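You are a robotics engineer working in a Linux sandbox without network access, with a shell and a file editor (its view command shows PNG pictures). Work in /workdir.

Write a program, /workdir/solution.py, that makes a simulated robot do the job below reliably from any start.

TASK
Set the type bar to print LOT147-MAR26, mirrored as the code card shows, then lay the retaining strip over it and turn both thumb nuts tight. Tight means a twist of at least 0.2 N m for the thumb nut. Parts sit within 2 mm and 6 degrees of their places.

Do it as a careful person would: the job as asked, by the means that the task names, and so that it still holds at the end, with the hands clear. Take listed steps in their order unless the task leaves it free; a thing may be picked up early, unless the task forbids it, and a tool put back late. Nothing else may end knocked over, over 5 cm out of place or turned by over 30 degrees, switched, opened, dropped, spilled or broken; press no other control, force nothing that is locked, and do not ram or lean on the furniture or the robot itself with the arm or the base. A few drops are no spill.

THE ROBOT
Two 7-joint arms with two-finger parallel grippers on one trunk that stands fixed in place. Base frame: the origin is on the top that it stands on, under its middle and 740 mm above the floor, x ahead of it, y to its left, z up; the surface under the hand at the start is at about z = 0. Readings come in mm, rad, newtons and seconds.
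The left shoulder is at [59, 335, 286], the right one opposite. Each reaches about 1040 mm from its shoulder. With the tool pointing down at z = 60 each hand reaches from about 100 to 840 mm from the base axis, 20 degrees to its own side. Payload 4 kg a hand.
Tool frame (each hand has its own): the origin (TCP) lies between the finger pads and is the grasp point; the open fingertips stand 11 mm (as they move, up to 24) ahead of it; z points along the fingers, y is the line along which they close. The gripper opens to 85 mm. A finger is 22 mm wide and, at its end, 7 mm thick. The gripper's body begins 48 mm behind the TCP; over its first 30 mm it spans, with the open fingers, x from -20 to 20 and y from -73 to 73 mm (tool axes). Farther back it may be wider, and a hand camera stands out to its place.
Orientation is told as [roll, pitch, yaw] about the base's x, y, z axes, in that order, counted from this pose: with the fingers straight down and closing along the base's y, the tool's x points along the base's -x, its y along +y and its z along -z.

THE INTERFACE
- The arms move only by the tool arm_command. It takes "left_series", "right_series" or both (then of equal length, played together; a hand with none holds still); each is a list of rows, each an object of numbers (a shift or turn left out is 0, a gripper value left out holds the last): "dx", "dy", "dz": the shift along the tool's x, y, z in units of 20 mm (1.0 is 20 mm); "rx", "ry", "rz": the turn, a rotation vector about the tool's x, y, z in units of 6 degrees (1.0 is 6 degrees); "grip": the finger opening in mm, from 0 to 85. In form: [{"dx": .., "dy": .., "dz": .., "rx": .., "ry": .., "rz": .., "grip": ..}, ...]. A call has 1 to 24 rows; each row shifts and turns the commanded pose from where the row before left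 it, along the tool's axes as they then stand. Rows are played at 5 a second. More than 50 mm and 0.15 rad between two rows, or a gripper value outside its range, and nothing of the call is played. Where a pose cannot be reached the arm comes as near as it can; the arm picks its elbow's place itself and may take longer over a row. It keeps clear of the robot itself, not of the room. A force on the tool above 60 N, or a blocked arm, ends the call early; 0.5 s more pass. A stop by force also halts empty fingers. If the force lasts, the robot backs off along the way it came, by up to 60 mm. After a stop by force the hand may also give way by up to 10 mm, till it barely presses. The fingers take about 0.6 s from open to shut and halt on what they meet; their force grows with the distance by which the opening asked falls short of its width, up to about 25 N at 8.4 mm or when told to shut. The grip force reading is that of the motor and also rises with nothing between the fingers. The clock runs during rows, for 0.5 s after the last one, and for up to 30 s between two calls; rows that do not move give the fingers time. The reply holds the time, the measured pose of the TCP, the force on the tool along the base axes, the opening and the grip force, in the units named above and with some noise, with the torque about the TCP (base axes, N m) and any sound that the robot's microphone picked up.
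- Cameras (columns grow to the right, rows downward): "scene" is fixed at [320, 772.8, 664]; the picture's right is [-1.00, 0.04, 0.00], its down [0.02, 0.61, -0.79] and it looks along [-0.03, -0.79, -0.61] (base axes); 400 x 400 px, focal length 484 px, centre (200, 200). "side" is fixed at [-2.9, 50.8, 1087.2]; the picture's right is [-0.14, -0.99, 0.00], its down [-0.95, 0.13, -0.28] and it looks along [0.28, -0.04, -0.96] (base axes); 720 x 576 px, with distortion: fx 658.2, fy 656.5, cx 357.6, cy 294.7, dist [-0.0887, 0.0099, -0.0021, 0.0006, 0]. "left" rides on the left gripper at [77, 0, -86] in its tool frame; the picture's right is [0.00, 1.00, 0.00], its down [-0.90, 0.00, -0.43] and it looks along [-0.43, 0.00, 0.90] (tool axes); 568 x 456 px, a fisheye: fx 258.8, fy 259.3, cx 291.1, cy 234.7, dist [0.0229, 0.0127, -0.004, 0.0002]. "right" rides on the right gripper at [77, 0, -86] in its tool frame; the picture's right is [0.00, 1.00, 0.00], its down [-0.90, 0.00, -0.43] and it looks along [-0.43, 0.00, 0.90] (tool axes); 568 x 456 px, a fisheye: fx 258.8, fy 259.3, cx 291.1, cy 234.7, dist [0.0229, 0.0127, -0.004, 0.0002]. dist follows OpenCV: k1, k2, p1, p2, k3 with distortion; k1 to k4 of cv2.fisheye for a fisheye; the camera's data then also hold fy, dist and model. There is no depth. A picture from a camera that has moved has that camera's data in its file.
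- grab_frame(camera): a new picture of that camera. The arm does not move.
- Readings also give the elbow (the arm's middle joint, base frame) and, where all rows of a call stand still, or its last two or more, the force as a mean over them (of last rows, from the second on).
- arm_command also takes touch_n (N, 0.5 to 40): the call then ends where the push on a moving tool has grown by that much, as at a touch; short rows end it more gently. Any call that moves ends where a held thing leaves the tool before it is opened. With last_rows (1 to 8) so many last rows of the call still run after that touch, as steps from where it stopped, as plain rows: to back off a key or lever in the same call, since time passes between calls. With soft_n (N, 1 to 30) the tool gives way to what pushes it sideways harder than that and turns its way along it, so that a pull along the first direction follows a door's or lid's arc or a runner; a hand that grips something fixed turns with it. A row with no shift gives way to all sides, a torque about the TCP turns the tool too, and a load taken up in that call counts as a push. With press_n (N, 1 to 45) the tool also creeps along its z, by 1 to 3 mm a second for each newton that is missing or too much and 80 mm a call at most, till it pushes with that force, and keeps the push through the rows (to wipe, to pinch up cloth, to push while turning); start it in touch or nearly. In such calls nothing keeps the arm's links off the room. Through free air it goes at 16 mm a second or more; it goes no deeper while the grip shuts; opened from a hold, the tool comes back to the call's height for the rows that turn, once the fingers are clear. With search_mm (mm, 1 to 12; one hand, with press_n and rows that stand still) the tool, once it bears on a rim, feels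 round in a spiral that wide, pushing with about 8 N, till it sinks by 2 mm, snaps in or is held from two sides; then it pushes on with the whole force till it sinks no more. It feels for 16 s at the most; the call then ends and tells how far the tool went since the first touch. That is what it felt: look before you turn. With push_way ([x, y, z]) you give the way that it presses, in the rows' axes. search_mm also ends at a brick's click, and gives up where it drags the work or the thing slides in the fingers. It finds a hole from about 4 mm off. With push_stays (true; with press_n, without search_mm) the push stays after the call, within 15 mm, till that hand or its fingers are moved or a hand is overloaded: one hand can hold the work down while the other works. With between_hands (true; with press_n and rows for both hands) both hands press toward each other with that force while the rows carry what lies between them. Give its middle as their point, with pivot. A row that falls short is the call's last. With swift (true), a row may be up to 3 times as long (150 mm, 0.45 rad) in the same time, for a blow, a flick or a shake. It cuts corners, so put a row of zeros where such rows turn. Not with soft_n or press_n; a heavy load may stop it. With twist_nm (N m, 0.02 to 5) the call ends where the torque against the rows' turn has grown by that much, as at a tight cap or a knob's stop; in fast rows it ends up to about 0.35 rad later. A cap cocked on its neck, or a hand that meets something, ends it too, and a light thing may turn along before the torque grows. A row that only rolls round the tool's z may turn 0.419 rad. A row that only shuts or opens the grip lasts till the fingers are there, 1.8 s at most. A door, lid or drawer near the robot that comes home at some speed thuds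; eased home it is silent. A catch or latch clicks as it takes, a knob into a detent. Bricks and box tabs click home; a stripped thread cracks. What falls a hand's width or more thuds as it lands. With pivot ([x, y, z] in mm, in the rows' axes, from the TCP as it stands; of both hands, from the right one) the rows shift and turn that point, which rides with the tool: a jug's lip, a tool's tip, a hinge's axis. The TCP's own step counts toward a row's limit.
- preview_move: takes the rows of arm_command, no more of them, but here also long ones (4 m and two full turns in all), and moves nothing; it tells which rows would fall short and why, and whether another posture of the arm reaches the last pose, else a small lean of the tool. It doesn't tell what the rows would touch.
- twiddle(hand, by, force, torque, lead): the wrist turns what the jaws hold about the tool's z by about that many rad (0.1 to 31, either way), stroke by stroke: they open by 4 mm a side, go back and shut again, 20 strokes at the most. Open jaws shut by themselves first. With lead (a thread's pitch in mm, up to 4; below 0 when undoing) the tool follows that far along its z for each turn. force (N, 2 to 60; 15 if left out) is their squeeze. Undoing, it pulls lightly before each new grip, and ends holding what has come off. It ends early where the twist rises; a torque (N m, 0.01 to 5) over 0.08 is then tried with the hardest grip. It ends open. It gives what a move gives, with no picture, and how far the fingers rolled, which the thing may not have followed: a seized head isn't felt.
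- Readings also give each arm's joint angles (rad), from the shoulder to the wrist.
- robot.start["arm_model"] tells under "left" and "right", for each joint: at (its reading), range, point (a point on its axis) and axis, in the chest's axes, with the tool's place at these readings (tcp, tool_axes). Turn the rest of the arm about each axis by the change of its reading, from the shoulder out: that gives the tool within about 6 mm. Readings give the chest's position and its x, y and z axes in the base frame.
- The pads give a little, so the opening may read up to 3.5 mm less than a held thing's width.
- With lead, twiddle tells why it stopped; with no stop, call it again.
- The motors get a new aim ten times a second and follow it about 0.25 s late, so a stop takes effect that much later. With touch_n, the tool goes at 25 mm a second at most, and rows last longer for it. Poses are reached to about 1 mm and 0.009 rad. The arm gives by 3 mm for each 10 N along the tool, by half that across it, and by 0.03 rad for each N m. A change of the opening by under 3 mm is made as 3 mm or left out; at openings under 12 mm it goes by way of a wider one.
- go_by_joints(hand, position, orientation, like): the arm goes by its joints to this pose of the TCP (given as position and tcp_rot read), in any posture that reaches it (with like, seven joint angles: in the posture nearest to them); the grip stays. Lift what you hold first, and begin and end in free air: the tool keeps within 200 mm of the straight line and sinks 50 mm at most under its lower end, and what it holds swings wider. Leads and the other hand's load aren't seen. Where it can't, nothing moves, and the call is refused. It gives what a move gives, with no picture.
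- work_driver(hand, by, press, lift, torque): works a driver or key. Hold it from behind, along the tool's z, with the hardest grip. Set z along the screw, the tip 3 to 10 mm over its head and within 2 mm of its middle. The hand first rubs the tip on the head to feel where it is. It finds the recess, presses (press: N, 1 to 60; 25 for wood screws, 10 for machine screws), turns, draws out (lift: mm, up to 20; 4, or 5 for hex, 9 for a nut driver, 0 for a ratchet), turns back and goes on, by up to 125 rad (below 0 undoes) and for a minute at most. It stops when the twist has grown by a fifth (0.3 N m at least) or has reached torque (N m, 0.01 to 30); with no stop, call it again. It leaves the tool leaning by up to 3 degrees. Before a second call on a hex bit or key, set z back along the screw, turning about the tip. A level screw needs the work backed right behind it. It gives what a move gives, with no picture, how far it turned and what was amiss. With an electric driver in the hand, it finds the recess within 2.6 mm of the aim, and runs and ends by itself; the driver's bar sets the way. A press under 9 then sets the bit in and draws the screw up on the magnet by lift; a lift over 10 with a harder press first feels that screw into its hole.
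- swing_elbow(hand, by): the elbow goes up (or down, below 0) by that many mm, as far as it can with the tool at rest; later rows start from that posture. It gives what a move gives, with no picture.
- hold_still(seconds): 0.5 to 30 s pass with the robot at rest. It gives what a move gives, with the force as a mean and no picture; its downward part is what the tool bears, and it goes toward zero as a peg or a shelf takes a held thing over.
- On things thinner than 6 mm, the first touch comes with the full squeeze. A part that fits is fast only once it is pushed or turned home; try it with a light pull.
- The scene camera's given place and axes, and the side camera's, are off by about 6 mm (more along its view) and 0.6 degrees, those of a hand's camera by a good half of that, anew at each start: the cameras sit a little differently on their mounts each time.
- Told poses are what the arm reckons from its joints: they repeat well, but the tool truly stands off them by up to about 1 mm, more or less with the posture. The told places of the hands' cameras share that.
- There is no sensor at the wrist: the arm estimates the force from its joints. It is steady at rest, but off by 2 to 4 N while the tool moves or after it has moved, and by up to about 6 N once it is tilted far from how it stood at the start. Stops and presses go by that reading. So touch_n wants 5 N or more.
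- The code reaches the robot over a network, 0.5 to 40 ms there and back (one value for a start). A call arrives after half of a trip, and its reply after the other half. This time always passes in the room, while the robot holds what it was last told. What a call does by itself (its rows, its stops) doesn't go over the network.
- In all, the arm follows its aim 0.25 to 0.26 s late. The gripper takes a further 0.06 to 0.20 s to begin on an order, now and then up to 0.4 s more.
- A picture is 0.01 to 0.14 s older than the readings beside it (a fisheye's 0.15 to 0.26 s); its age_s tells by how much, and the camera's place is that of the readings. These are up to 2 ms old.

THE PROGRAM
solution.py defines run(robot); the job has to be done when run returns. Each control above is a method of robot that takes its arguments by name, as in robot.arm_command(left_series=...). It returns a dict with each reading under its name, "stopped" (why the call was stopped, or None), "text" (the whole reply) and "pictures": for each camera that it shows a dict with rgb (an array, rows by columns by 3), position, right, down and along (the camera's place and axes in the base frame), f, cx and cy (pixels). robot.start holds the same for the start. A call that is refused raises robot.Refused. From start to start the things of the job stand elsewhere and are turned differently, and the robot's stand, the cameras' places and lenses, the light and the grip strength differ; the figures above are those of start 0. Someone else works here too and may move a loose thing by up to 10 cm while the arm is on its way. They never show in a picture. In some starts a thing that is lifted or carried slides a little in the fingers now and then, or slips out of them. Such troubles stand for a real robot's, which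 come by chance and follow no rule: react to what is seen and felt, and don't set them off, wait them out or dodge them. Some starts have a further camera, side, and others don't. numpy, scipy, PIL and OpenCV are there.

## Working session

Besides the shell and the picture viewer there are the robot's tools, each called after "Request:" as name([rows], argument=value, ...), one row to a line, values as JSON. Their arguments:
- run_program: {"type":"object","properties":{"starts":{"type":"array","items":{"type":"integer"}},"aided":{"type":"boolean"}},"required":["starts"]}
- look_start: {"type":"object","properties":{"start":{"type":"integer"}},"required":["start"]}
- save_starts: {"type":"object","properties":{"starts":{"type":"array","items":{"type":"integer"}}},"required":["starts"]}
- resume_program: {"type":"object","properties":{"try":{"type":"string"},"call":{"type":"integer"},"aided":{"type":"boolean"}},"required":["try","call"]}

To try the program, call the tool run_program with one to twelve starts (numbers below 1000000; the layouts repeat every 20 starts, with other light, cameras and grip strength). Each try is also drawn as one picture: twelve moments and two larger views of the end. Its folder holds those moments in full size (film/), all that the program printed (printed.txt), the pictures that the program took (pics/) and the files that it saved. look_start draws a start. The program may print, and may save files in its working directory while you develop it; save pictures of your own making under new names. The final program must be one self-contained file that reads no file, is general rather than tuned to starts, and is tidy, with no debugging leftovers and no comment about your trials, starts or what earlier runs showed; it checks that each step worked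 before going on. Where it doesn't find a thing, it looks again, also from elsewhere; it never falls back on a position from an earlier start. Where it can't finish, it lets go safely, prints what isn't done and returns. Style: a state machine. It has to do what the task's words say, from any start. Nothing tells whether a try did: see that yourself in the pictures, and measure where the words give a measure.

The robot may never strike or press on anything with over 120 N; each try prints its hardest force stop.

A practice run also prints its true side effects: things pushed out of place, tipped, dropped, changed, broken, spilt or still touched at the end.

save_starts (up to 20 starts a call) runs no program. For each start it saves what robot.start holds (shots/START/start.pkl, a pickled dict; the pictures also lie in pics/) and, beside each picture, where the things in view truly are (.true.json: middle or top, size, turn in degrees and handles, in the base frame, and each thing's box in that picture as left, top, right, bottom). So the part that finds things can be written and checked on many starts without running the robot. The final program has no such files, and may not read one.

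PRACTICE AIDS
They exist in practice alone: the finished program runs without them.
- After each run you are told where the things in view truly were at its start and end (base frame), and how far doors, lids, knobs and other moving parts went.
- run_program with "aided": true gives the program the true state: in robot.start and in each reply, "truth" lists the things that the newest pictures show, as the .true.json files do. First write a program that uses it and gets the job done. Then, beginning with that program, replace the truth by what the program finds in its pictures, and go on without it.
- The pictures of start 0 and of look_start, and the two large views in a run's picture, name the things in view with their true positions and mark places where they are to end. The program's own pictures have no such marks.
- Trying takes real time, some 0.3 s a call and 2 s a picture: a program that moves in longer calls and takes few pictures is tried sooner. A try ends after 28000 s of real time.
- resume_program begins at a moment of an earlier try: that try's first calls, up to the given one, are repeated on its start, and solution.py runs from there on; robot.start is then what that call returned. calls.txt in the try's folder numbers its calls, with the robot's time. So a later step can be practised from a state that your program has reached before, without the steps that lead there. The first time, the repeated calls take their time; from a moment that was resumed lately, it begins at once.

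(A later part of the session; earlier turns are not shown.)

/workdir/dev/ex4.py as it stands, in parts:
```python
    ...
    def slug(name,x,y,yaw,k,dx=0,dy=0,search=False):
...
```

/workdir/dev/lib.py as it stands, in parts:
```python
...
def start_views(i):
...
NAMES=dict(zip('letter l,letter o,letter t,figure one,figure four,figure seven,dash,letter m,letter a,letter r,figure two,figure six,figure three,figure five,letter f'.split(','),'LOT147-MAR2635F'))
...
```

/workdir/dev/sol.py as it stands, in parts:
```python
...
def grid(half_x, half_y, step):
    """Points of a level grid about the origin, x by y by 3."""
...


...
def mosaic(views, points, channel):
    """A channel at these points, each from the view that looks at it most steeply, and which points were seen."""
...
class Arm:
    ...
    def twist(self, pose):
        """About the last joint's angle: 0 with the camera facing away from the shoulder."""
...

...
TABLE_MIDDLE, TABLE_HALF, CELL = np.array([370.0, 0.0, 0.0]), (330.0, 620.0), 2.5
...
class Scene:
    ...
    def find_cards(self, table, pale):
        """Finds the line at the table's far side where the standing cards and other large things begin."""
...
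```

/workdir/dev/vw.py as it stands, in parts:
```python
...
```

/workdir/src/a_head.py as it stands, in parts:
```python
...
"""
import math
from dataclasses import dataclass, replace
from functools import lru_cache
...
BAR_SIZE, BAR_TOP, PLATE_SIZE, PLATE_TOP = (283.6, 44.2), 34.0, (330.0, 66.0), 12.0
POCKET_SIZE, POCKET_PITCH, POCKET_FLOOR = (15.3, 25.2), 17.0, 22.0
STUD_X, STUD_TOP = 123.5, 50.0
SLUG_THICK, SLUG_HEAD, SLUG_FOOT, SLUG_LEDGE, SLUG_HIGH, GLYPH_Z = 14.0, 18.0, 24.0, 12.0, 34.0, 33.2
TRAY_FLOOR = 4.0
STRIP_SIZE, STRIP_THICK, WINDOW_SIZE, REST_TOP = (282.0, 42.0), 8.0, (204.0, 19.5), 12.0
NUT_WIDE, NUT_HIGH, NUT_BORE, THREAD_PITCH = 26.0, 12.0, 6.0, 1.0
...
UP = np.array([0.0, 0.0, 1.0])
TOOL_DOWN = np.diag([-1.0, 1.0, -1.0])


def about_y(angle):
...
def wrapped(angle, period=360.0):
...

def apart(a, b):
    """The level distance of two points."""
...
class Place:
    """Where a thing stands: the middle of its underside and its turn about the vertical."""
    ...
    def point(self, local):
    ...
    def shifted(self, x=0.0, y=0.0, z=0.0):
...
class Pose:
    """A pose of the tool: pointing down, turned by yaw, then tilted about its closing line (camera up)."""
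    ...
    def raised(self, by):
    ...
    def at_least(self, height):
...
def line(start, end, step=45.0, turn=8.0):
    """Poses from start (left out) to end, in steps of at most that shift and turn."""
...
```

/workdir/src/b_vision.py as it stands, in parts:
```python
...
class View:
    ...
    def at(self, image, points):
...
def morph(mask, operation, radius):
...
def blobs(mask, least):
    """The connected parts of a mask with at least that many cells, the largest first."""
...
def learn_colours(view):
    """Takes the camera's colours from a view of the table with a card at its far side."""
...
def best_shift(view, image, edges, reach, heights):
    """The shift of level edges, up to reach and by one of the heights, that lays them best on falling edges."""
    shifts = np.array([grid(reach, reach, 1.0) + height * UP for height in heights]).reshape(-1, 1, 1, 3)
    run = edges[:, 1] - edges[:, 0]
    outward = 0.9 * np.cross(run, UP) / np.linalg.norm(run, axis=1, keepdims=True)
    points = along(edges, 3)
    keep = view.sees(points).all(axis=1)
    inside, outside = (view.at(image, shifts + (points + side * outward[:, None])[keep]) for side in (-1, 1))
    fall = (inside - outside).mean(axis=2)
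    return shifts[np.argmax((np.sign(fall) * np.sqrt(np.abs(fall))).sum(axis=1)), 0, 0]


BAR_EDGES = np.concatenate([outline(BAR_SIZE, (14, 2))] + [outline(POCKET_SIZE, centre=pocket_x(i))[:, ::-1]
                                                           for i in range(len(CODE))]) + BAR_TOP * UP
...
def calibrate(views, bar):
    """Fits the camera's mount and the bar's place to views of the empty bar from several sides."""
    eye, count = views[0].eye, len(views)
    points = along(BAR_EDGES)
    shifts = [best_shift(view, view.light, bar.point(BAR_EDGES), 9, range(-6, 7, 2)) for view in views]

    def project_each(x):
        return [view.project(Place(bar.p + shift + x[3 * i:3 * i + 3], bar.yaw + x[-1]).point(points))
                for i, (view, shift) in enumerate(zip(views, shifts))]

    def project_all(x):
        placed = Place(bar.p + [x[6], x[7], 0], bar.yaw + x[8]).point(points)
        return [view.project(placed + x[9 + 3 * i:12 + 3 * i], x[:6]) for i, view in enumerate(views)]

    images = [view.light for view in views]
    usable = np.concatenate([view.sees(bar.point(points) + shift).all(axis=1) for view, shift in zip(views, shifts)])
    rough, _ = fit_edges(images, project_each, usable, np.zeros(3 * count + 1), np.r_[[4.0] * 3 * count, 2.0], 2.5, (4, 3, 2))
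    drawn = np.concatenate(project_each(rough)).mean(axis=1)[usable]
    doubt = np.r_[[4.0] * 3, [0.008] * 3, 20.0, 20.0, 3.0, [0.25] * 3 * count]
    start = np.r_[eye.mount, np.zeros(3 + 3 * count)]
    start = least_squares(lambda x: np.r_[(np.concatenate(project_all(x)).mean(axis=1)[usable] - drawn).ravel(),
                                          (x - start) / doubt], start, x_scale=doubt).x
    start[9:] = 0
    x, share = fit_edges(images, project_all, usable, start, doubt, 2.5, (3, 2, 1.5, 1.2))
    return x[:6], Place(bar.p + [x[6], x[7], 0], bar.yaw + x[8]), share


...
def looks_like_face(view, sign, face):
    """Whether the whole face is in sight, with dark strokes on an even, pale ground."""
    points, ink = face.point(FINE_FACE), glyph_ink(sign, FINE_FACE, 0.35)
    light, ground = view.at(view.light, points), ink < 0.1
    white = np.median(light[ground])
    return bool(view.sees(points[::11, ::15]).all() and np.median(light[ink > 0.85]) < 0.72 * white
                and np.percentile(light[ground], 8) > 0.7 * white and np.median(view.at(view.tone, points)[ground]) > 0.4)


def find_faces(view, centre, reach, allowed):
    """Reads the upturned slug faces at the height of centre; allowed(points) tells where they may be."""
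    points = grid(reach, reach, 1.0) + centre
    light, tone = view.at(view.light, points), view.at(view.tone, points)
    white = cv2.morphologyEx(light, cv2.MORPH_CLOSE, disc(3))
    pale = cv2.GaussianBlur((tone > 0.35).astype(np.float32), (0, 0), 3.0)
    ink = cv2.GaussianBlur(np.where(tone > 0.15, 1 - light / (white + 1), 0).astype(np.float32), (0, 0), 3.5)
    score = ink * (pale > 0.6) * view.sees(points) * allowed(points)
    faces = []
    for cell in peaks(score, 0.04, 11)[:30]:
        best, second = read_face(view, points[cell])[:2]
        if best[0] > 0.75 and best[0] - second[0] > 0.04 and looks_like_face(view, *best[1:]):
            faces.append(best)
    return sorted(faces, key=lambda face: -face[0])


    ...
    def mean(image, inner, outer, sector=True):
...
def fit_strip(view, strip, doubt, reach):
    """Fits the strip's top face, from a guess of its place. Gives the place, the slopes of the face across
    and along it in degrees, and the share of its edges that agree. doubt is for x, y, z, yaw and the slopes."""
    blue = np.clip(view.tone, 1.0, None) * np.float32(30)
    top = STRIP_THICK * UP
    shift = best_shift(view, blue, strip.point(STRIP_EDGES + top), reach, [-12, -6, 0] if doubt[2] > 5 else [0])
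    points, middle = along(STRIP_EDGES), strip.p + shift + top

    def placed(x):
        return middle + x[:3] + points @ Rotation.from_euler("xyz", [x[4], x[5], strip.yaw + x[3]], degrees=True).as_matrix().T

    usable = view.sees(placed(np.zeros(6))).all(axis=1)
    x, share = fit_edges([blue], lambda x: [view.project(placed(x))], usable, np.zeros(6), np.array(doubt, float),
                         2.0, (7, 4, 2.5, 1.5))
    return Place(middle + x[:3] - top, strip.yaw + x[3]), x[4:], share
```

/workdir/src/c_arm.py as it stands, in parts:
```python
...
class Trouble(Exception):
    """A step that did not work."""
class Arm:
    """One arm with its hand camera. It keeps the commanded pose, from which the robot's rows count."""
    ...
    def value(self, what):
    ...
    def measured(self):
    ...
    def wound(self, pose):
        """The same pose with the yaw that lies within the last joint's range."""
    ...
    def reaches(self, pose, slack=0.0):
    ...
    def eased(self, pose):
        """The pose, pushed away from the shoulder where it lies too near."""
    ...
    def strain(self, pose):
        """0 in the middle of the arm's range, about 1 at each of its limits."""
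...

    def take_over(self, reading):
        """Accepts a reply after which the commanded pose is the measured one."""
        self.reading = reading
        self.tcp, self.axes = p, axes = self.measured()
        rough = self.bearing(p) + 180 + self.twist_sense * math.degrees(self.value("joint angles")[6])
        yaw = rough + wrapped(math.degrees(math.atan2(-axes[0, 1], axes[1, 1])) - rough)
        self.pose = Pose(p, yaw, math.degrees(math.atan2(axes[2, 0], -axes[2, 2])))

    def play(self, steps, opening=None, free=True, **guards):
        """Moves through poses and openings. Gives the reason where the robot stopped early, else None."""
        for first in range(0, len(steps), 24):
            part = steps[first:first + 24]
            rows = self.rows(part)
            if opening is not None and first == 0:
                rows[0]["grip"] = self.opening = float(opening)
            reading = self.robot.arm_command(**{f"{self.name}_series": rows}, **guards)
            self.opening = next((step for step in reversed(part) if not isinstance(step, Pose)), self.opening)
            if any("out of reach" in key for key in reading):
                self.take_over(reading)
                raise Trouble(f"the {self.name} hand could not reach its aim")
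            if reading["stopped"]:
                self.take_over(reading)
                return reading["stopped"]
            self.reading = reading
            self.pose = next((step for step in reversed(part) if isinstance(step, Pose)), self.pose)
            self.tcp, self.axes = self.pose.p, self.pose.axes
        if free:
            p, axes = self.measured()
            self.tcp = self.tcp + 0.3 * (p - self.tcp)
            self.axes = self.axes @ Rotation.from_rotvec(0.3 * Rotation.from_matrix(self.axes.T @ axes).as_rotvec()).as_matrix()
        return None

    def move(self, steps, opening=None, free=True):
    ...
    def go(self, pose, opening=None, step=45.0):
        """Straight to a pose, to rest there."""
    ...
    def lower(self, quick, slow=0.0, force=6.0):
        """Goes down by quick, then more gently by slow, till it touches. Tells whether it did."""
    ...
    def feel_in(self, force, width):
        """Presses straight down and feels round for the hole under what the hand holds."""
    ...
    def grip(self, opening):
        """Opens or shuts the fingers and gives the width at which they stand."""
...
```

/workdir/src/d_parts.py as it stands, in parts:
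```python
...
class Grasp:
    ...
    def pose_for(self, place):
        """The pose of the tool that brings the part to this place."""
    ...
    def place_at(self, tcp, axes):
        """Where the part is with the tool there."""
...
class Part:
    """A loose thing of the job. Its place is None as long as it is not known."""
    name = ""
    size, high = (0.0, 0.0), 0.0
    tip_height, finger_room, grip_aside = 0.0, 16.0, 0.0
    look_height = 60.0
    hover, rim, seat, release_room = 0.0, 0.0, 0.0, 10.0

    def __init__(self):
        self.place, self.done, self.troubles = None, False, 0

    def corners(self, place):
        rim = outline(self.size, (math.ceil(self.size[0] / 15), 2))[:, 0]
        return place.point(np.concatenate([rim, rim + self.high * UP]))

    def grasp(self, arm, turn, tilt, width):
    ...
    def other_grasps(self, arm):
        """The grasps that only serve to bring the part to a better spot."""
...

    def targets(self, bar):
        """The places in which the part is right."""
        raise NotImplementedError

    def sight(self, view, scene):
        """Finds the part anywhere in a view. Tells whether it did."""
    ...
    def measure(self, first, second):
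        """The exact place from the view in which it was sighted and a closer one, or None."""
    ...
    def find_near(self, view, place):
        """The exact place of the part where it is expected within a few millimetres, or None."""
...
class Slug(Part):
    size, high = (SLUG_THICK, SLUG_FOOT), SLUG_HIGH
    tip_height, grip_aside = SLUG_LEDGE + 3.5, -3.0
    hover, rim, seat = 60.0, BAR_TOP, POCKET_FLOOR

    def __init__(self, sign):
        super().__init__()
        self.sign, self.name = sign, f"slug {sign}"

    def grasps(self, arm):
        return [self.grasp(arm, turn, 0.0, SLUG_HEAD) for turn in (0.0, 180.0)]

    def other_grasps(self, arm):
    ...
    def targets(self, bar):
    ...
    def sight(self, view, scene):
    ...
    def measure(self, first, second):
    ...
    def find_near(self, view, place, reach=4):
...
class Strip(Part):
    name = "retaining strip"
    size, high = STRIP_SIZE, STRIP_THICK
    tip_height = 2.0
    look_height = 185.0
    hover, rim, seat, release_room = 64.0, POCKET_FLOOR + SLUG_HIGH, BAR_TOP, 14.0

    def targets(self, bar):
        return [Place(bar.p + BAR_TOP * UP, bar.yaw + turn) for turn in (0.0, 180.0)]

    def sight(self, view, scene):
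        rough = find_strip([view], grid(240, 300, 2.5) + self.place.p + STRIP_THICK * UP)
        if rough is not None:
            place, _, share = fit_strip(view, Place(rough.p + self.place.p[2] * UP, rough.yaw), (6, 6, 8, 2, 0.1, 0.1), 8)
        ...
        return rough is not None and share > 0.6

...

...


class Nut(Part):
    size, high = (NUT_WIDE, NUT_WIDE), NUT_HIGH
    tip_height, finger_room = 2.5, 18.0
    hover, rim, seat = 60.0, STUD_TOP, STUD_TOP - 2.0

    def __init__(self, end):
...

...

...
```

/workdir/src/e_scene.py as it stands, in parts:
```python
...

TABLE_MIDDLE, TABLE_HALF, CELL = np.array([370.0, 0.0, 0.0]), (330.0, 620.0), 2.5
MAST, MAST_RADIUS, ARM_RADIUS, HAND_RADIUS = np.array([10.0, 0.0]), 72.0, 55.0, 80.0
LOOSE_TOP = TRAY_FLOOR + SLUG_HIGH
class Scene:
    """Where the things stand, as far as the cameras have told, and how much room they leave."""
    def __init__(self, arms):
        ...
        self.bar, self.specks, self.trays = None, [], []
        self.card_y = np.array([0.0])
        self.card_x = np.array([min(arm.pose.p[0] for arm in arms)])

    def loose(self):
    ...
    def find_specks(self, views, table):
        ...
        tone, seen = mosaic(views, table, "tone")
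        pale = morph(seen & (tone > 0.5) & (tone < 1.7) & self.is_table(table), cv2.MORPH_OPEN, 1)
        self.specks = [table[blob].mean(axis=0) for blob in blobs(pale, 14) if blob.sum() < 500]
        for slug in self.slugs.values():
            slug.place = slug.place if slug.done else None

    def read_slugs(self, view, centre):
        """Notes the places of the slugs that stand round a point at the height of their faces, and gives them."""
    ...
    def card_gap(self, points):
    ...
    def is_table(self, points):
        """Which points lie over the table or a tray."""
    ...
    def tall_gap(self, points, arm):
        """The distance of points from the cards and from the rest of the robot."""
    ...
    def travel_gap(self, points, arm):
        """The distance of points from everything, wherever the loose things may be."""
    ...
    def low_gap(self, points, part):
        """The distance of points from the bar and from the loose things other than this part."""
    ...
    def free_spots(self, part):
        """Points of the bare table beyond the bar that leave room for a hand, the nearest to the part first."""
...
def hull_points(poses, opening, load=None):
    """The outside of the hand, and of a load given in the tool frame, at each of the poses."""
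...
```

View /workdir/v/a.png

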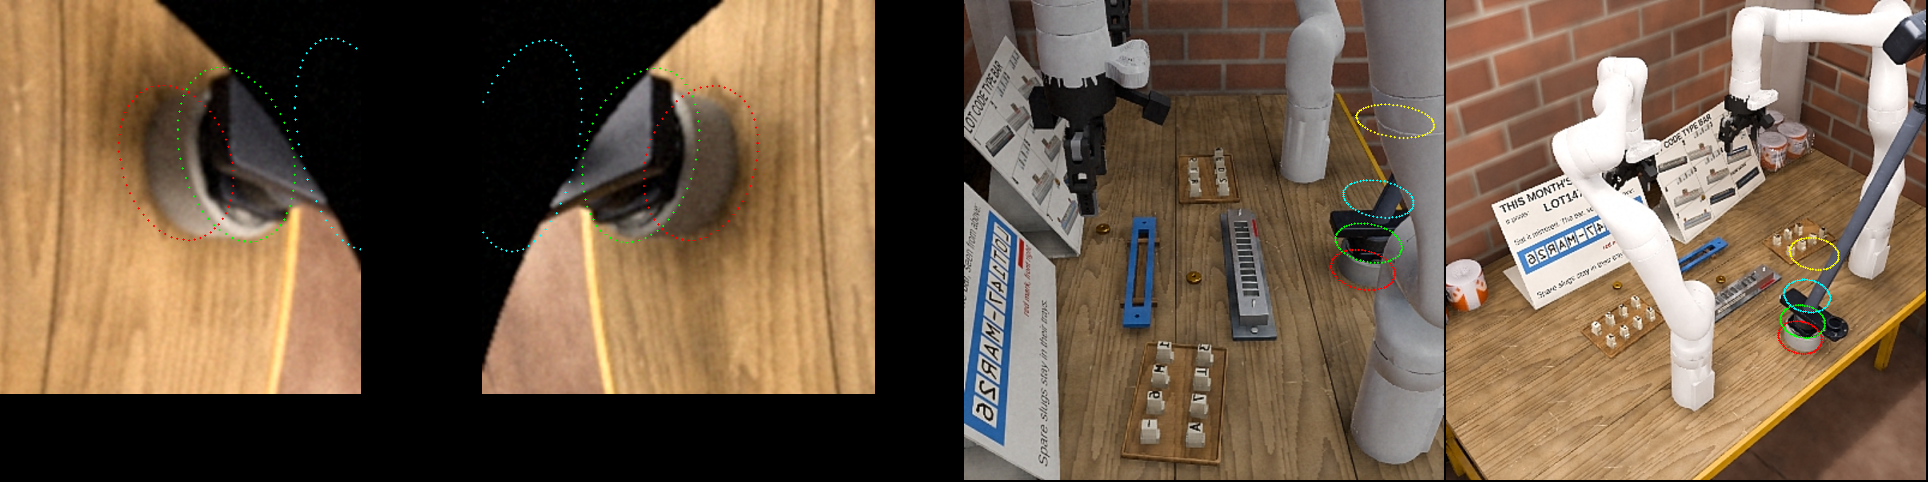

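```bash
cd /workdir; python - <<'E'
p='/workdir/src/e_scene.py'; s=open(p).read()
s=s.replace("72.0, 55.0, 80.0","60.0, 55.0, 80.0").replace("(330.0, 620.0)","(330.0, 580.0)")
s=s.replace('''        pale = morph(seen & (tone > 0.5) & (tone < 1.7) & self.is_table(table), cv2.MORPH_OPEN, 1)
        self.specks = [table[blob].mean(axis=0) for blob in blobs(pale, 14) if blob.sum() < 500]
''','''        ground = cv2.medianBlur(np.clip(50 * tone + 128, 0, 255).astype(np.uint8), 25) / 50 - 128 / 50
        pale = morph(seen & (tone > np.maximum(ground + 0.45, 0.2)) & (tone < 1.7) & self.is_table(table), cv2.MORPH_OPEN, 1)
        specks = [table[blob].mean(axis=0) for blob in blobs(pale, 14) if blob.sum() < 500]
        self.specks = [speck for speck in specks if self.card_gap(speck * [1, 1, 0]) > 20]
''')
s=s.replace('''        self.card_y = np.array([0.0])
        self.card_x = np.array([min(arm.pose.p[0] for arm in arms)])
''','''        self.card_y = self.card_x = np.zeros(1)
''')
open(p,'w').write(s)
p='/workdir/src/b_vision.py'; s=open(p).read()
s=s.replace("np.median(view.at(view.tone, points)[ground]) > 0.4)","0.3 < np.median(view.at(view.tone, points)[ground]) < 1.6)")
s=s.replace("(tone > 0.35).astype","(tone > 0.25).astype").replace("np.where(tone > 0.15,","np.where(tone > 0.1,")
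s=s.replace('''    """The shift of level edges, up to reach and by one of the heights, that lays them best on falling edges."""''',
'''    """The shift of level edges, up to reach and by one of the heights, that lays them best on falling edges,
    and how well it does."""''')
s=s.replace('''    return shifts[np.argmax((np.sign(fall) * np.sqrt(np.abs(fall))).sum(axis=1)), 0, 0]
''','''    score = (np.sign(fall) * np.sqrt(np.abs(fall))).sum(axis=1)
    return shifts[np.argmax(score), 0, 0], score.max()
''')
s=s.replace('''    shifts = [best_shift(view, view.light, bar.point(BAR_EDGES), 9, range(-6, 7, 2)) for view in views]
''','''    turned = [Place(bar.p, bar.yaw + turn) for turn in np.arange(-4.0, 4.1)]
    shift, _, bar = max(((*best_shift(views[0], views[0].light, place.point(BAR_EDGES), 13, [0]), place) for place in turned),
                        key=lambda trial: trial[1])
    bar = Place(bar.p + shift, bar.yaw)
    shifts = [best_shift(view, view.light, bar.point(BAR_EDGES), 9, range(-6, 7, 2))[0] for view in views]
''')
s=s.replace('''    """Fits the camera's mount and the bar's place to views of the empty bar from several sides."""''',
'''    """Fits the camera's mount and the bar's place to views of the empty bar from several sides, of which the
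    first shows all of it. Gives them with the share of the bar's edges that agree."""''')
s=s.replace("    shift = best_shift(view, blue,","    shift, _ = best_shift(view, blue,")
open(p,'w').write(s)
p='/workdir/src/d_parts.py'; s=open(p).read()
s=s.replace('''    def targets(self, bar):
        """The places in which the part is right."""
        raise NotImplementedError
''','''    def targets(self, grasp):
        """The places in which the part is right, as the arm that holds it reckons them."""
        raise NotImplementedError
''')
s=s.replace('''    def targets(self, bar):
        return [bar.shifted(''','''    def targets(self, grasp):
        return [grasp.arm.bar.shifted(''')
s=s.replace('''    def targets(self, bar):
        return [Place(bar.p + BAR_TOP * UP, bar.yaw + turn) for turn in (0.0, 180.0)]
''','''    def targets(self, grasp):
        bar = grasp.arm.bar
        return [Place(bar.p + BAR_TOP * UP, bar.yaw + turn) for turn in (0.0, 180.0)]
''')
s=s.replace('''    def targets(self, bar):
        return [Place(bar.point([self.end * STUD_X, 0.0, self.seat]), bar.yaw + turn) for turn in np.arange(0.0, 360.0, 30.0)]
''','''    def targets(self, grasp):
        bar = grasp.arm.bar
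        first_stroke = bar.yaw + self.swing / 2 + grasp.place.yaw - grasp.pose.yaw
        return [Place(bar.point([self.end * STUD_X, 0.0, self.seat]), first_stroke + turn) for turn in (0.0, 180.0)]
''')
s=s.replace('''    hover, rim, seat, release_room = 0.0, 0.0, 0.0, 10.0
''','''    hover, rim, seat, release_room, swing = 0.0, 0.0, 0.0, 10.0, 0.0
''')
s=s.replace('''    hover, rim, seat = 60.0, STUD_TOP, STUD_TOP - 2.0
''','''    hover, rim, seat, release_room, swing = 64.0, STUD_TOP, STUD_TOP - 2.0, 7.0, 70.0
''')
s=s.replace("    look_height = 60.0\n","    look_height = 100.0\n").replace("look_height = 185.0","look_height = 220.0")
s=s.replace("hover, rim, seat = 60.0, BAR_TOP, POCKET_FLOOR","hover, rim, seat = 66.0, BAR_TOP, POCKET_FLOOR").replace("release_room = 64.0, POCKET","release_room = 66.0, POCKET").replace("swing = 64.0, STUD","swing = 66.0, STUD")
s=s.replace("    hover, rim, seat, release_room, swing = 0.0, 0.0, 0.0, 10.0, 0.0","    rim, seat, release_room, swing = 0.0, 0.0, 10.0, 0.0")
s=s.replace("hover, rim, seat = 66.0, ","rim, seat = ").replace("hover, rim, seat, release_room = 66.0, ","rim, seat, release_room = ").replace("hover, rim, seat, release_room, swing = 66.0, ","rim, seat, release_room, swing = ")
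open(p,'w').write(s)
E
cat > src/f_plan.py <<'E'


# ---------------------------------------------------------------- planning

TRAVEL_HEIGHTS, TRAVEL_GAP = (0.0, 90.0, 120.0, 160.0, 200.0, 250.0, 300.0, 350.0), 8.0
HOVER = POCKET_FLOOR + SLUG_HIGH + 10.0


@dataclass(frozen=True, eq=False)
class Plan:
    """A grasp and the place to which it brings the part: its own, or a spot from which it is taken anew."""
    cost: float
    grasp: Grasp
    target: Place
    final: bool


def thinned(poses, step=36.0, turn=8.4):
    """As few of the poses as keep the steps between them within that shift and turn; the first is left out."""
    kept = [poses[0]]
    for pose, following in zip(poses[1:], poses[2:]):
        if (np.linalg.norm(following.p - kept[-1].p) > step
                or math.hypot(following.yaw - kept[-1].yaw, following.tilt - kept[-1].tilt) > turn):
            kept.append(pose)
    return kept[1:] + [poses[-1]]


class Planner:
    """Chooses routes, places to look from and grasps."""

    def __init__(self, scene):
        self.scene = scene

    def is_free(self, arm, pose, opening=60.0):
        return arm.reaches(pose) and self.scene.travel_gap(hull_points([pose], opening), arm) > TRAVEL_GAP

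    def route(self, arm, goal, opening, load=None):
        """Poses that lead up as far as needed, across and down to the goal."""
        for height in TRAVEL_HEIGHTS:
            start, end = arm.pose.at_least(height), goal.at_least(height)
            across = [start] + [arm.eased(pose) for pose in line(start, end, 9.0, 2.75)[:-1]] + [end]
            if (all(arm.reaches(pose, 4.0) for pose in across)
                    and self.scene.travel_gap(hull_points(across, opening, load), arm) > TRAVEL_GAP):
                up = line(arm.pose, start, 30.0) + [start] if start.p[2] > arm.pose.p[2] + 1 else []
                down = [end] + line(end, goal, 30.0) if end.p[2] > goal.p[2] + 1 else []
                return up + thinned(across) + down + [goal] * 2
        raise Trouble(f"the {arm.name} hand has no free way")

    def overlook(self, arm, point, height, yaws, avoid=None):
        """A free pose with the camera about over a point, or None. Its line of sight is to part from that of
        the pose avoid, where one is given."""
        def sight_line(pose):
            ray = pose.p + pose.axes @ CAMERA_AT - point
            return ray / ray[2]

        for rise, behind, aside in itertools.product((0, 40, 90), (10, -30, 50, 90), (0, -60, 60)):
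            for yaw in yaws:
                shift = Pose(point, yaw).axes @ [behind - CAMERA_AT[0], aside, 0]
                pose = arm.wound(Pose((point + shift) * [1, 1, 0] + (height + rise) * UP, yaw))
                if self.is_free(arm, pose) and (avoid is None or apart(sight_line(pose), sight_line(avoid)) > 0.3):
                    return pose
        return None

    def approach(self, part, grasp):
        """The pose from which the hand takes a last look at the part, over the grasp where that can be."""
        arm, upright = grasp.arm, Pose(grasp.pose.p if not grasp.pose.tilt else part.place.p + 40 * UP, grasp.pose.yaw)
        for height in range(75, 200, 15):
            pose = arm.wound(arm.eased(upright.at_least(height)))
            if self.is_free(arm, pose, grasp.width + part.finger_room) and apart(pose.p, upright.p) < 0.4 * height - 25:
                return pose
        return None

    def pose_cost(self, part, grasp, pose, swing=0.0):
        """How awkward it is to come down to a pose and to turn there; infinite where it cannot be done."""
        arm = grasp.arm
        poses = [pose, pose.raised(HOVER - part.seat)] + [replace(pose, yaw=pose.yaw - turn) for turn in np.arange(swing, 0, -20)]
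        if not all(arm.reaches(each) for each in poses):
            return math.inf
        gap = self.scene.tall_gap(hull_points(poses, grasp.width + part.finger_room), arm)
        return max(arm.strain(each) for each in poses) + max(0.0, 1 - gap / 25) ** 2 if gap > 3 else math.inf

    def grasp_cost(self, part, grasp, present):
        arm, cost = grasp.arm, self.pose_cost(part, grasp, grasp.pose)
        if cost == math.inf:
            return cost
        gap = self.scene.low_gap(hull_points([grasp.pose], grasp.width + part.finger_room), part)
        cost += 3 * max(0.0, 1 - gap / 8) ** 2 + abs(grasp.pose.tilt) / 30 if gap > 0.5 else math.inf
        return cost + (abs(grasp.pose.yaw - arm.pose.yaw) / 900 if arm is present else 0.3) - arm.side * part.place.p[1] / 1000

    def direct(self, part, present):
        """The best plan that puts the part in its place at once, or None."""
        plans = []
        for grasp in (grasp for arm in self.scene.arms for grasp in part.grasps(arm)):
            cost = self.grasp_cost(part, grasp, present)
            for target in part.targets(grasp) if cost < math.inf else []:
                pose = grasp.pose_for(target)
                turning = abs(pose.yaw - grasp.pose.yaw) / 900
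                plans.append(Plan(cost + turning + self.pose_cost(part, grasp, pose, part.swing), grasp, target, True))
        return min((plan for plan in plans if plan.cost < math.inf), key=lambda plan: plan.cost, default=None)

    def by_way_of_spot(self, part, present):
        """The best plan that brings the part to a free spot from which it can be put in its place, or None."""
        grasps = [(self.grasp_cost(part, grasp, present), grasp) for arm in self.scene.arms for grasp in part.other_grasps(arm)]
        for cost, grasp in sorted((pair for pair in grasps if pair[0] < math.inf), key=lambda pair: pair[0]):
            for spot, turn in itertools.product(self.scene.free_spots(part), (0.0, 45.0, -45.0, 90.0, -90.0, 180.0)):
                target = Place(spot, part.place.yaw + turn)
                if self.pose_cost(part, grasp, grasp.pose_for(target)) < 0.5 and self.is_handy(part, target, present):
                    return Plan(cost, grasp, target, False)
        return None

    def is_handy(self, part, place, present):
        """Whether the part could be put in at once if it stood at that place."""
        actual, part.place = part.place, place
        plan = self.direct(part, present)
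        part.place = actual
        return plan is not None

    def plan(self, part, present):
        plan = self.direct(part, present) or self.by_way_of_spot(part, present)
        if plan is None:
            raise Trouble(f"no hand can take the {part.name}")
        return plan
E
cat > src/g_job.py <<'E'


# ---------------------------------------------------------------- the job

MOST_TROUBLES = 8
TIGHT_TORQUE = 0.22


class Job:
    """The state machine. Each state is a method that gives the next state, or None at the end."""

    def __init__(self, robot):
        self.robot = robot
        self.arms = [Arm(name, robot) for name in ("left", "right")]
        self.scene = Scene(self.arms)
        self.planner = Planner(self.scene)
        self.arm, self.part, self.plan, self.held = self.arms[0], None, None, None
        self.troubles = 0

    def run(self):
        state = self.begin
        while state is not None:
            try:
                state = state()
            except (Trouble, self.robot.Refused) as trouble:
                state = self.after_trouble(trouble, state)

    # -------- moves

    def travel(self, goal, opening=None):
        arm, load = self.arm, None
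        if self.held is not None:
            load = (self.part.corners(self.held.place) - self.held.pose.p) @ self.held.pose.axes
        arm.move(self.planner.route(arm, goal, self.held.width if self.held else opening or arm.opening, load), opening)

    def park(self):
        parking = self.arm.wound(Pose(np.array([210.0, 550.0 * self.arm.side, 330.0]), 180.0))
        if np.linalg.norm(self.arm.pose.p - parking.p) > 20:
            self.travel(parking)

    def use(self, arm):
        if arm is not self.arm:
            self.park()
            self.arm = arm

    def view_from(self, pose, opening=None):
        self.travel(pose, opening)
        return self.arm.view()

    def view_of(self, point, height):
        """A view from above a point, by the arm on that side if it can."""
        for arm in sorted(self.arms, key=lambda arm: -arm.side * point[1] - 100 * (arm is self.arm)):
            pose = self.planner.overlook(arm, point, height, (90 * arm.side, -90 * arm.side, 180, 0))
            if pose is not None:
                self.use(arm)
                return self.view_from(pose, 60.0)
        return None

    # -------- states

    def begin(self):
        for arm in self.arms:
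            learn_colours(arm.view(self.robot.start["pictures"][arm.name]))
        return self.survey

    def survey(self):
        """Looks over the whole table, each hand over its half."""
        views = []
        for arm in sorted(self.arms, key=lambda arm: arm is not self.arm):
            self.use(arm)
            shift = 40.0 * (self.troubles % 3 - 1) if self.troubles else 0.0
            for y in (150.0, 370.0):
                views.append(self.view_from(arm.wound(Pose(np.array([340.0 + shift, y * arm.side, 290.0]), 90 * arm.side)), 85.0))
        self.scene.survey(views)
        return self.calibrate

    def calibrate(self):
        """Lets each hand look at the empty bar from several sides, to learn its camera's mount and the bar's place."""
        bar = self.scene.bar
        for arm in sorted((arm for arm in self.arms if arm.bar is None), key=lambda arm: arm is not self.arm):
            self.use(arm)
            sides = [(110, 90 * arm.side), (-20, 90 * arm.side), (-20, 180), (-90, -90 * arm.side)]
            poses = [arm.eased(arm.wound(Pose(bar.p + [0.0, y * arm.side, 115.0], yaw))) for y, yaw in sides]
            views = [self.view_from(pose, 60.0) for pose in poses]
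            mount, place, share = calibrate(views[2:] + views[:2], bar)
            if share < 0.7:
                raise Trouble(f"the {arm.name} camera's views of the bar do not agree")
            arm.eye.mount, arm.bar = mount, place
            self.scene.bar = place
        return self.choose_part

    def choose_part(self):
        self.part = next((part for part in self.scene.steps if not part.done), None)
        if self.part is None:
            return self.finish
        return self.search if self.part.place is None else self.find_part

    def search(self):
        """Reads the next group of unread slugs."""
        specks = self.scene.specks
        if not isinstance(self.part, Slug) or not specks:
            raise Trouble(f"the {self.part.name} is not in sight")
        groups = [[other for other in specks if apart(other, speck) < 110] for speck in specks]
        centre = np.mean(max(groups, key=len), axis=0) * [1, 1, 0] + (TRAY_FLOOR + GLYPH_Z) * UP
        nearest = min(specks, key=lambda speck: apart(speck, centre))
        view = self.view_of(centre, 125.0)
        self.scene.specks = [speck for speck in specks if speck is not nearest]
        if view is not None:
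            self.scene.read_slugs(view, centre)
        return self.choose_part

    def find_part(self):
        """Looks at the part from above and then from where the hand comes down, which gives its height too."""
        part, expected = self.part, self.part.place
        grasp = self.planner.plan(part, self.arm).grasp
        arm, opening = grasp.arm, grasp.width + part.finger_room
        near = self.planner.approach(part, grasp)
        far = self.planner.overlook(arm, expected.p + part.high * UP, part.look_height, (grasp.pose.yaw,), near)
        if near is None or far is None:
            raise Trouble(f"no hand can look at the {part.name}")
        self.use(arm)
        first = self.view_from(far, opening)
        if not part.sight(first, self.scene):
            raise Trouble(f"the {part.name} is no longer where it was")
        if apart(part.place.p, expected.p) > 20:
            return self.find_part
        second = self.view_from(arm.eased(replace(near, p=near.p + (part.place.p - expected.p) * [1, 1, 0])))
        place = part.measure(first, second)
        if place is None:
            self.count_trouble(f"the {part.name} has moved")
            return self.find_part
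        part.place = place
        return self.pick_up

    def pick_up(self):
        part = self.part
        self.plan = self.planner.plan(part, self.arm)
        grasp = self.plan.grasp
        self.use(grasp.arm)
        arm, clear = self.arm, max(12.0, part.high - part.tip_height + 6)
        self.travel(grasp.pose.raised(clear), grasp.width + part.finger_room)
        if arm.lower(clear):
            raise Trouble(f"the fingers touched something beside the {part.name}")
        width = arm.grip(0.0)
        if not -3.5 < width - grasp.width < 2.0:
            raise Trouble(f"the fingers did not close on the {part.name}")
        self.held = grasp
        arm.move(line(arm.pose, arm.pose.raised(LOOSE_TOP + TRAVEL_GAP + 2 - part.place.p[2]), 12.0))
        return self.carry if self.plan.final else self.set_down

    def carry(self):
        """Brings the part over its place and looks how it sits in the fingers."""
        part, arm, target = self.part, self.arm, self.plan.target
        view = self.view_from(self.held.pose_for(target).raised(HOVER - target.p[2]))
        expected = self.held.place_at(*arm.measured())
        seen = part.find_near(view, expected)
        if seen is None:
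            raise Trouble(f"the {part.name} has shifted in the fingers")
        self.held = replace(self.held, pose=arm.pose_reached(), place=seen)
        return self.put_in

    def put_in(self):
        """Lowers the part into its place, feeling for the way in where it meets a rim."""
        part, arm = self.part, self.arm
        seated = self.held.pose_for(self.plan.target)
        above = part.rim - part.seat + 4
        arm.go(seated.raised(above), step=10.0)
        touched = arm.lower(0.0, above + 3)
        if touched and arm.pose.p[2] - seated.p[2] > part.seat_doubt:
            arm.feel_in(8, 3)
        if abs(arm.pose.p[2] - seated.p[2]) > part.seat_doubt + 2:
            raise Trouble(f"the {part.name} did not go in")
        return self.run_down if isinstance(part, Nut) else self.check_seat

    def let_go(self):
        self.arm.grip(self.held.width + self.part.release_room)
        self.held = None
        self.arm.move(line(self.arm.pose, self.arm.pose.raised(30.0), 15.0))

    def check_seat(self):
        part, target = self.part, self.plan.target
        pose = self.held.pose_for(target).raised(45.0)
        self.let_go()
        self.arm.go(pose)
        part.place = part.find_near(self.arm.view(), target)
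        if part.place is None or apart(part.place.p, target.p) > 1.8 or abs(wrapped(part.place.yaw - target.yaw)) > 6:
            raise Trouble(f"the {part.name} does not sit in its place")
        part.done = True
        return self.choose_part

    def set_down(self):
        """Stands the part on a free spot, from which it is taken anew."""
        pose = self.held.pose_for(self.plan.target)
        self.travel(pose.raised(12.0))
        self.arm.lower(6.0, 10.0)
        self.let_go()
        self.part.place = self.plan.target
        return self.find_part

    def strokes(self, start, count):
        """Turns the nut clockwise, in strokes short enough for the fingers to pass the end slug."""
        nut, arm = self.part, self.arm
        for _ in range(count):
            start = start.raised(-THREAD_PITCH * nut.swing / 360).at_least(self.lowest)
            end = replace(start, yaw=start.yaw - nut.swing)
            arm.move([0.0, *line(start, end, turn=23.5), end, NUT_WIDE + nut.release_room, *line(end, start, turn=23.5)], free=False)
        return start

    def run_down(self):
        """Turns the nut down its thread till it is tight."""
        nut, arm, target = self.part, self.arm, self.plan.target
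        free_thread = nut.seat - BAR_TOP - STRIP_THICK
        self.lowest = self.held.pose_for(target).p[2] - free_thread
        start = arm.pose.raised(self.lowest + free_thread - arm.pose.p[2])
        start = self.strokes(start, round(360 * free_thread / THREAD_PITCH / nut.swing) + 2)
        for _ in range(6):
            start = self.strokes(start, 4)
            reading = self.robot.twiddle(hand=arm.name, by=1.0, force=60, torque=TIGHT_TORQUE, lead=THREAD_PITCH)
            arm.take_over(reading)
            arm.opening = arm.value("gripper_width")
            arm.go(start)
            if "rose to the torque" in (reading["stopped"] or ""):
                self.strokes(start, 4)
                self.let_go()
                nut.done = True
                return self.choose_part
        raise Trouble(f"the {nut.name} does not get tight")

    def finish(self):
        self.park()
        missing = [part.name for part in self.scene.steps if not part.done]
        print("Not done: " + ", ".join(missing) if missing else "Done: the type is set and clamped.")
        return None

    # -------- troubles

    def count_trouble(self, what):
        print(what)
        self.troubles += 1

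    def after_trouble(self, trouble, state):
        self.count_trouble(trouble)
        return None


def run(robot):
    Job(robot).run()
E
python - <<'E'
p='/workdir/src/a_head.py'; s=open(p).read()
s=s.replace("import math\n","import itertools\nimport math\n")
s=s.replace("TOOL_DOWN = np.diag([-1.0, 1.0, -1.0])\n","TOOL_DOWN = np.diag([-1.0, 1.0, -1.0])\nCAMERA_AT = np.array([77.0, 0.0, -86.0])\n")
open(p,'w').write(s)
p='/workdir/src/c_arm.py'; s=open(p).read()
s=s.replace('''    def take_over(self, reading):
        """Accepts a reply after which the commanded pose is the measured one."""
        self.reading = reading
        self.tcp, self.axes = p, axes = self.measured()
''','''    def take_over(self, reading):
        """Accepts a reply after which the commanded pose is the measured one."""
        self.reading = reading
        self.tcp, self.axes = p, axes = self.measured()
''')
s=s.replace('''    def play(self''','''    def pose_reached(self):
        """The commanded pose, set right by the measured shift and turn."""
        p, axes = self.measured()
        turn = axes @ self.pose.axes.T
        return Pose(p, self.pose.yaw + math.degrees(math.atan2(turn[1, 0], turn[0, 0])), self.pose.tilt)

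    def play(self''')
open(p,'w').write(s)
p='/workdir/src/d_parts.py'; s=open(p).read()
s=s.replace("    look_height = 100.0\n","    look_height, seat_doubt = 100.0, 4.0\n")
s=s.replace("    tip_height, finger_room = 2.5, 18.0\n","    tip_height, finger_room, seat_doubt = 2.5, 18.0, 0.6\n")
open(p,'w').write(s)
E
grep -n "stopped\|rose" runs/011_start0/printed.txt | head -5 | cut -c1-420; grep -h "down\|hover" runs/008_start0/printed.txt runs/009_start0/printed.txt | cut -c1-330 | head
```

```text
2:tw0.20 [215.1, -123.9, 66.8] -63.1 T [0.24, -0.22, -0.01] w 38.9 0.1 t 522.5 the twist at the wrist rose to the torque asked for [('fingers rolled', 0.035), ('strokes', 2)]
7:tw0.25 [215.0, -123.8, 66.3] -62.0 T [-0.21, -0.12, 0.24] w 38.9 0.1 t 536.5 the twist at the wrist rose to the torque asked for [('fingers rolled', 0.035), ('strokes', 2)]
snap 3 right hover rt 1.7 None
down [215.2, 124.1, 74.3] [0.0, 0.002, -1.573] F [-1.4, 2.2, 0.1] T [-0.41, -0.16, 0.08] w 25.6 24.9 t 116.3 stopped in row 6 (right hand): the force on the tool changed by as much as was asked; the commanded pose now lies on the row's line, as far along as the tool got {}
snap 4 right down rt 2.1 None
snap 0 right hover rt 1.7 None
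down [215.0, -124.0, 74.8] [-0.003, -0.003, -0.967] F [0.1, -0.3, -1.2] T [-0.04, -0.13, 0.11] w 25.6 24.3 t 235.7 stopped in row 5 (right hand): the force on the tool changed by as much as was asked; the commanded pose now lies on the row's line, as far along as the tool got {}
snap 1 right down rt 1.7 None
```

```bash
cd /workdir; sed -i 's/tip_height, finger_room, seat_doubt = 2.5, 18.0, 0.6/tip_height, finger_room, seat_doubt = 2.5, 18.0, 1.0/' src/d_parts.py; cat > dev/tplan.py <<'E'
from lib import *
import time
class R:
    def __init__(s,i): s.start=pickle.load(open(f'/workdir/shots/{i}/start.pkl','rb'))
def setup(i):
    s,V,T=start_views(i)
    for v in V: learn_colours(v)
    j=Job(R(i)); sc=j.scene
    st=np.array(T['retaining strip']['centre'])
    sc.bar=Place(np.array([st[0]-180,st[1],0.]),-90.); sc.strip.place=Place(np.array([st[0],st[1],12.]),-90.)
    table = grid(*TABLE_HALF, CELL) + TABLE_MIDDLE
    tone,seen=mosaic(V,table,'tone'); sc.find_cards(table,morph(seen&(tone>.55),cv2.MORPH_CLOSE,1))
    for k,t in T.items():
        if 'slug' in k:
            sl=sc.slugs[NAMES[k[:-5]]]; sl.place=Place(np.array(t['centre'])-[0,0,17],t['yaw']); sc.trays.append(sl.place)
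    nn=sorted([t['centre'] for k,t in T.items() if 'nut' in k],key=lambda c:c[1])
    for n,c in zip(sc.nuts,nn): n.place=Place(np.array(c)-[0,0,6],-90.)
    for a in j.arms:
        a.bar=sc.bar
        def mv(steps,opening=None,free=True,a=a):
            prev=a.pose
            for st in steps:
                if isinstance(st,Pose):
                    assert np.linalg.norm(st.p-prev.p)<49.9 and math.hypot(st.yaw-prev.yaw,st.tilt-prev.tilt)<8.55,(prev,st)
                    prev=st; j.rows+=1; j.top=max(j.top,st.p[2])
            a.pose=prev
            if opening: a.opening=opening
        a.move=mv
    j.rows=0; j.top=0
    return j
if __name__=='__main__':
  for i in map(int,sys.argv[1:]) if sys.argv[1:] else range(20):
    j=setup(i); t0=time.time(); out=[]
    for arm in j.arms:
        j.use(arm); j.travel(arm.wound(Pose(np.array([340,150*arm.side,290.]),90*arm.side)),85); j.travel(arm.wound(Pose(np.array([340,370*arm.side,290.]),90*arm.side)),85)
    for arm in j.arms[::-1]:
        j.use(arm)
        for y,yaw in [(110, 90 * arm.side), (-20, 90 * arm.side), (-20, 180), (-90, -90 * arm.side)]:
            try: j.travel(arm.eased(arm.wound(Pose(j.scene.bar.p + [0.0, y * arm.side, 115.0], yaw))),60)
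            except Trouble as e: out.append(f'CAL{arm.name}{y}')
    for part in j.scene.steps:
        j.part=part
        while True:
          try:
            plan=j.planner.plan(part,j.arm); g=plan.grasp; arm=g.arm
            near=j.planner.approach(part,g); far=j.planner.overlook(arm,part.place.p+part.high*UP,part.look_height,(g.pose.yaw,),near)
            if near is None or far is None: raise Trouble(f'look {near is None} {far is None}')
            j.use(arm); j.travel(far,g.width+16); j.travel(near); j.travel(g.pose.raised(24)); arm.pose=g.pose.raised(48-part.place.p[2]); j.held=g; j.top=0
            p=g.pose_for(plan.target); j.travel(p.raised(HOVER-plan.target.p[2] if plan.final else 12)); j.held=None; arm.pose=p.raised(45)
            out.append(f"{part.name[-1] if 'slug' in part.name else part.name[:3]}:{arm.name[0]}{arm.twist(g.pose):.0f}>{arm.twist(p):.0f}"+(f"t{g.pose.tilt:.0f}*" if not plan.final else '')+(f"c{plan.cost:.1f}" if plan.cost>0.9 else '')+(f"h{j.top:.0f}" if j.top>125 else ''))
            part.place=plan.target
            if plan.final: part.done=True; break
          except Trouble as e:
            out.append(f'!!{part.name}:{e}'); part.done=True; j.held=None; break
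    print(i,'%.0fs'%(time.time()-t0),j.rows,' '.join(out))
E
cd dev; python tplan.py
```

```text
0 1s 928 L:l-17>-20 O:l-19>-21 T:l103>-22 1:l-72>-23 4:r9>-29t-15* 4:r53>27 7:r10>26 -:l87>127t0* -:l-53>-26 M:l-85>-27 A:l-97>-29 R:l-16>150 2:l-13>148c1.0 6:l-87>-34 ret:l-45>-25 rig:l-102>16 lef:l-9>-2
1 172s 911 L:r-32>-89t-15* L:r-101>-124 O:r-27>-62t-15* O:r-76>-127 T:r12>-130 1:r18>47 4:r-26>-135 7:r6>42 -:r19>40 M:r12>38 A:r12>37 R:r31>18t-15* R:r-66>35 2:r27>14t-30* 2:r-68>34 6:r18>32 ret:r59>42 !!right thumb nut:no hand can take the right thumb nut lef:r52>65
2 1s 938 L:r84>43t0* L:r43>47 O:r76>45 T:r26>-137 1:r33>40 4:r94>39 7:r19>37 -:r31>35c1.0 M:r26>34 A:r25>32 R:r-99>31 2:r-104>30 6:r31>29 ret:r54>36 rig:r19>14t-15* rig:r92>88 lef:r-16>-19t-30*c1.1 lef:r2>62
3 1s 932 L:l1>-18 O:l-1>-19 T:l142>-20 1:l-41>-20 4:r22>-49t-15* 4:r29>31 7:r45>29 -:r55>28 M:r52>27 A:r49>25 R:r0>-7t-15* R:r-99>24 2:l6>-6t0* 2:l-6>153 6:l-50>-29 ret:l-41>-22 rig:l0>18 lef:l42>4
4 1s 951 L:r98>55t0* L:r55>47 O:r92>45 T:r16>-137 1:r23>40 4:r110>39 7:r10>37 -:l90>121t0* -:l-59>-29 M:l-86>-30 A:l-94>-32 R:l-17>147c1.5 2:l-15>146c1.0 6:l-86>-36 ret:l-45>-28 rig:l20>13 lef:r47>62
5 192s 823 L:r-119>-124t15* L:r-113>-85t0* !!slug L:no hand can take the slug L !!slug O:no hand can take the slug O !!slug T:no hand can take the slug T 1:r33>39 4:r5>-34t-15* 4:r45>37 7:r18>35 -:r31>33 M:r26>31 A:r24>29 R:r-108>28 2:r-19>-30t-15* 2:r-129>27 6:r31>25 ret:r56>34 !!right thumb nut:no hand can take the right thumb nut lef:r42>59
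6 1s 818 L:l-24>-26 O:l-26>-27 T:l97>-28 1:l-79>-29 4:l-21>-30 7:l-97>-31 -:l-93>-33 M:l-90>-34 A:l-97>-36 R:l-24>143 2:l-20>141 6:l91>139 ret:l-49>-32 rig:l-50>11 lef:l-42>-10
7 1s 892 L:l-22>-23 O:l-24>-24 T:l101>-25c1.0 1:l-74>-26 4:l-20>-27 7:l-3>24t-15* 7:l-59>-28 -:l-94>-30 M:l-87>-32 A:l-99>-33 R:l-22>145 2:l-19>142c1.0 6:l-88>-40 ret:l-50>-29 rig:l24>14 lef:r94>52c1.0
8 64s 805 L:r102>55t0* L:r55>56 O:r97>53 T:r16>-130 1:r23>47 4:r114>45 7:r10>42 -:r23>40 M:r17>38 A:r16>37 R:r-82>35 2:r-84>34 6:r22>32 ret:r59>42 !!right thumb nut:no hand can take the right thumb nut lef:r45>65
9 1s 941 L:r112>66t0* L:r66>47 O:r109>45 T:r28>-137 1:r35>40 4:r126>39 7:r21>37 -:l96>128t0* -:l-52>-29 M:l-80>-30 A:l-85>-31 R:l-2>147c1.0 2:l0>146c1.0 6:l-79>-36 ret:l-45>-28 rig:l-107>13 lef:l-120>-4
10 1s 902 L:l-34>-24c1.1 O:l-37>-24 T:l80>-25 1:l-92>-26 4:r-1>-53t-15* 4:r29>39 7:r-8>37 -:l70>103t0* -:l-77>-29 M:l-105>-30 A:l-116>-32 R:l-34>147 2:l148>-34 6:l-105>-36 ret:l-45>-28 rig:l-31>13 lef:l55>-4
11 1s 903 L:r100>48t0* L:r48>47 O:r94>45 T:r34>-137 1:r41>40 4:r112>39 7:r27>37 -:l16>53t0* -:l-37>-29 M:l-67>-30 A:l12>42t-15* A:l-39>-31 !!slug R:the left hand has no free way 2:l-14>146 6:l-68>-36 ret:l-45>-28 rig:l-4>13 lef:l-13>-4
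12 1s 964 L:r71>31t0* L:r31>47 O:r61>45 T:r32>-137 1:r39>40 4:r78>39 7:r25>37 -:l101>133t0* -:l-47>-29 M:l-75>-30 A:l-80>-32 R:l136>-33c1.1 2:l137>-34 6:l-74>-36 ret:l-45>-28 rig:l49>13 lef:r50>62
13 1s 945 L:r-59>-12t0* L:r-12>-133 O:r-61>-135 T:r17>-137 1:r23>40 4:r134>39 7:r11>37 -:l89>124t0* -:l-56>-29 M:l-84>-30 A:l-94>-31 R:l9>147 2:l12>146c1.0 6:l-85>-36 ret:l-45>-28 rig:l-61>13 lef:l-34>-4
14 1s 910 L:l-10>-18 O:l-12>-19 T:l129>-20 1:l-52>-20 4:r18>-1t-15* 4:r88>31 7:r32>29 -:r43>28 M:r39>27 A:r37>25 R:r-5>-24t-15* R:r-119>24 2:l-6>-21t0* 2:l-21>153 6:l-61>-29 ret:l-41>-22 rig:l-28>18 !!left thumb nut:look True False
15 2s 1094 L:r2>-41t-15* L:r40>39 O:l-23>135t0* O:l135>-19 T:l119>-20 1:l-60>-20 4:r17>-26t-15* 4:r55>31 7:r18>29 -:r30>28 M:r25>27 A:r23>25 R:r-5>-21t-15* R:r-117>24 2:l-17>-28t0* 2:l-28>153c0.9 6:l-72>-29 ret:l-41>-22 rig:l33>18 lef:l-109>4
16 1s 840 L:l-4>-14 O:l-6>-15 T:l107>-15 1:l-69>-16 4:l-4>-17 7:l-89>-17 -:l-89>-18 M:l-82>-19 A:l-92>-20 R:l-3>159c1.1 2:l1>157c1.3 6:l-83>-24 ret:l-41>-18 rig:l-24>22 lef:r-19>48
17 1s 855 L:r107>62t0* L:r62>47 O:r103>45 T:r38>-137 1:r45>40 4:r120>39 7:r31>37 -:r42>35 M:r37>34 A:r35>32 R:r-78>31 2:r-78>30 6:r42>29 ret:r54>36 rig:r120>88 lef:r67>62
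18 1s 954 L:l-1>-29 O:l-3>-30 T:l100>-31 1:l-76>-33 4:r22>-62t0* 4:r28>30 7:l87>109t0* 7:l-71>-36 -:l-91>-37 M:l-87>-39 A:l-94>-41 R:l0>137 2:l4>134 6:l93>132 ret:l-54>-36 rig:l-22>8 lef:r50>57
19 1s 995 L:l22>-18 O:l19>-19 T:l111>-20 1:l-66>-20 4:r-25>-66t-15* 4:r97>31 7:r16>29 -:r28>28 M:r23>27 A:r22>25 R:r18>12t-15* R:r-74>24 2:l117>104t0* 2:l14>153c1.0 6:l-77>-29 ret:l-41>-22 rig:l-109>18 lef:r18>56
```

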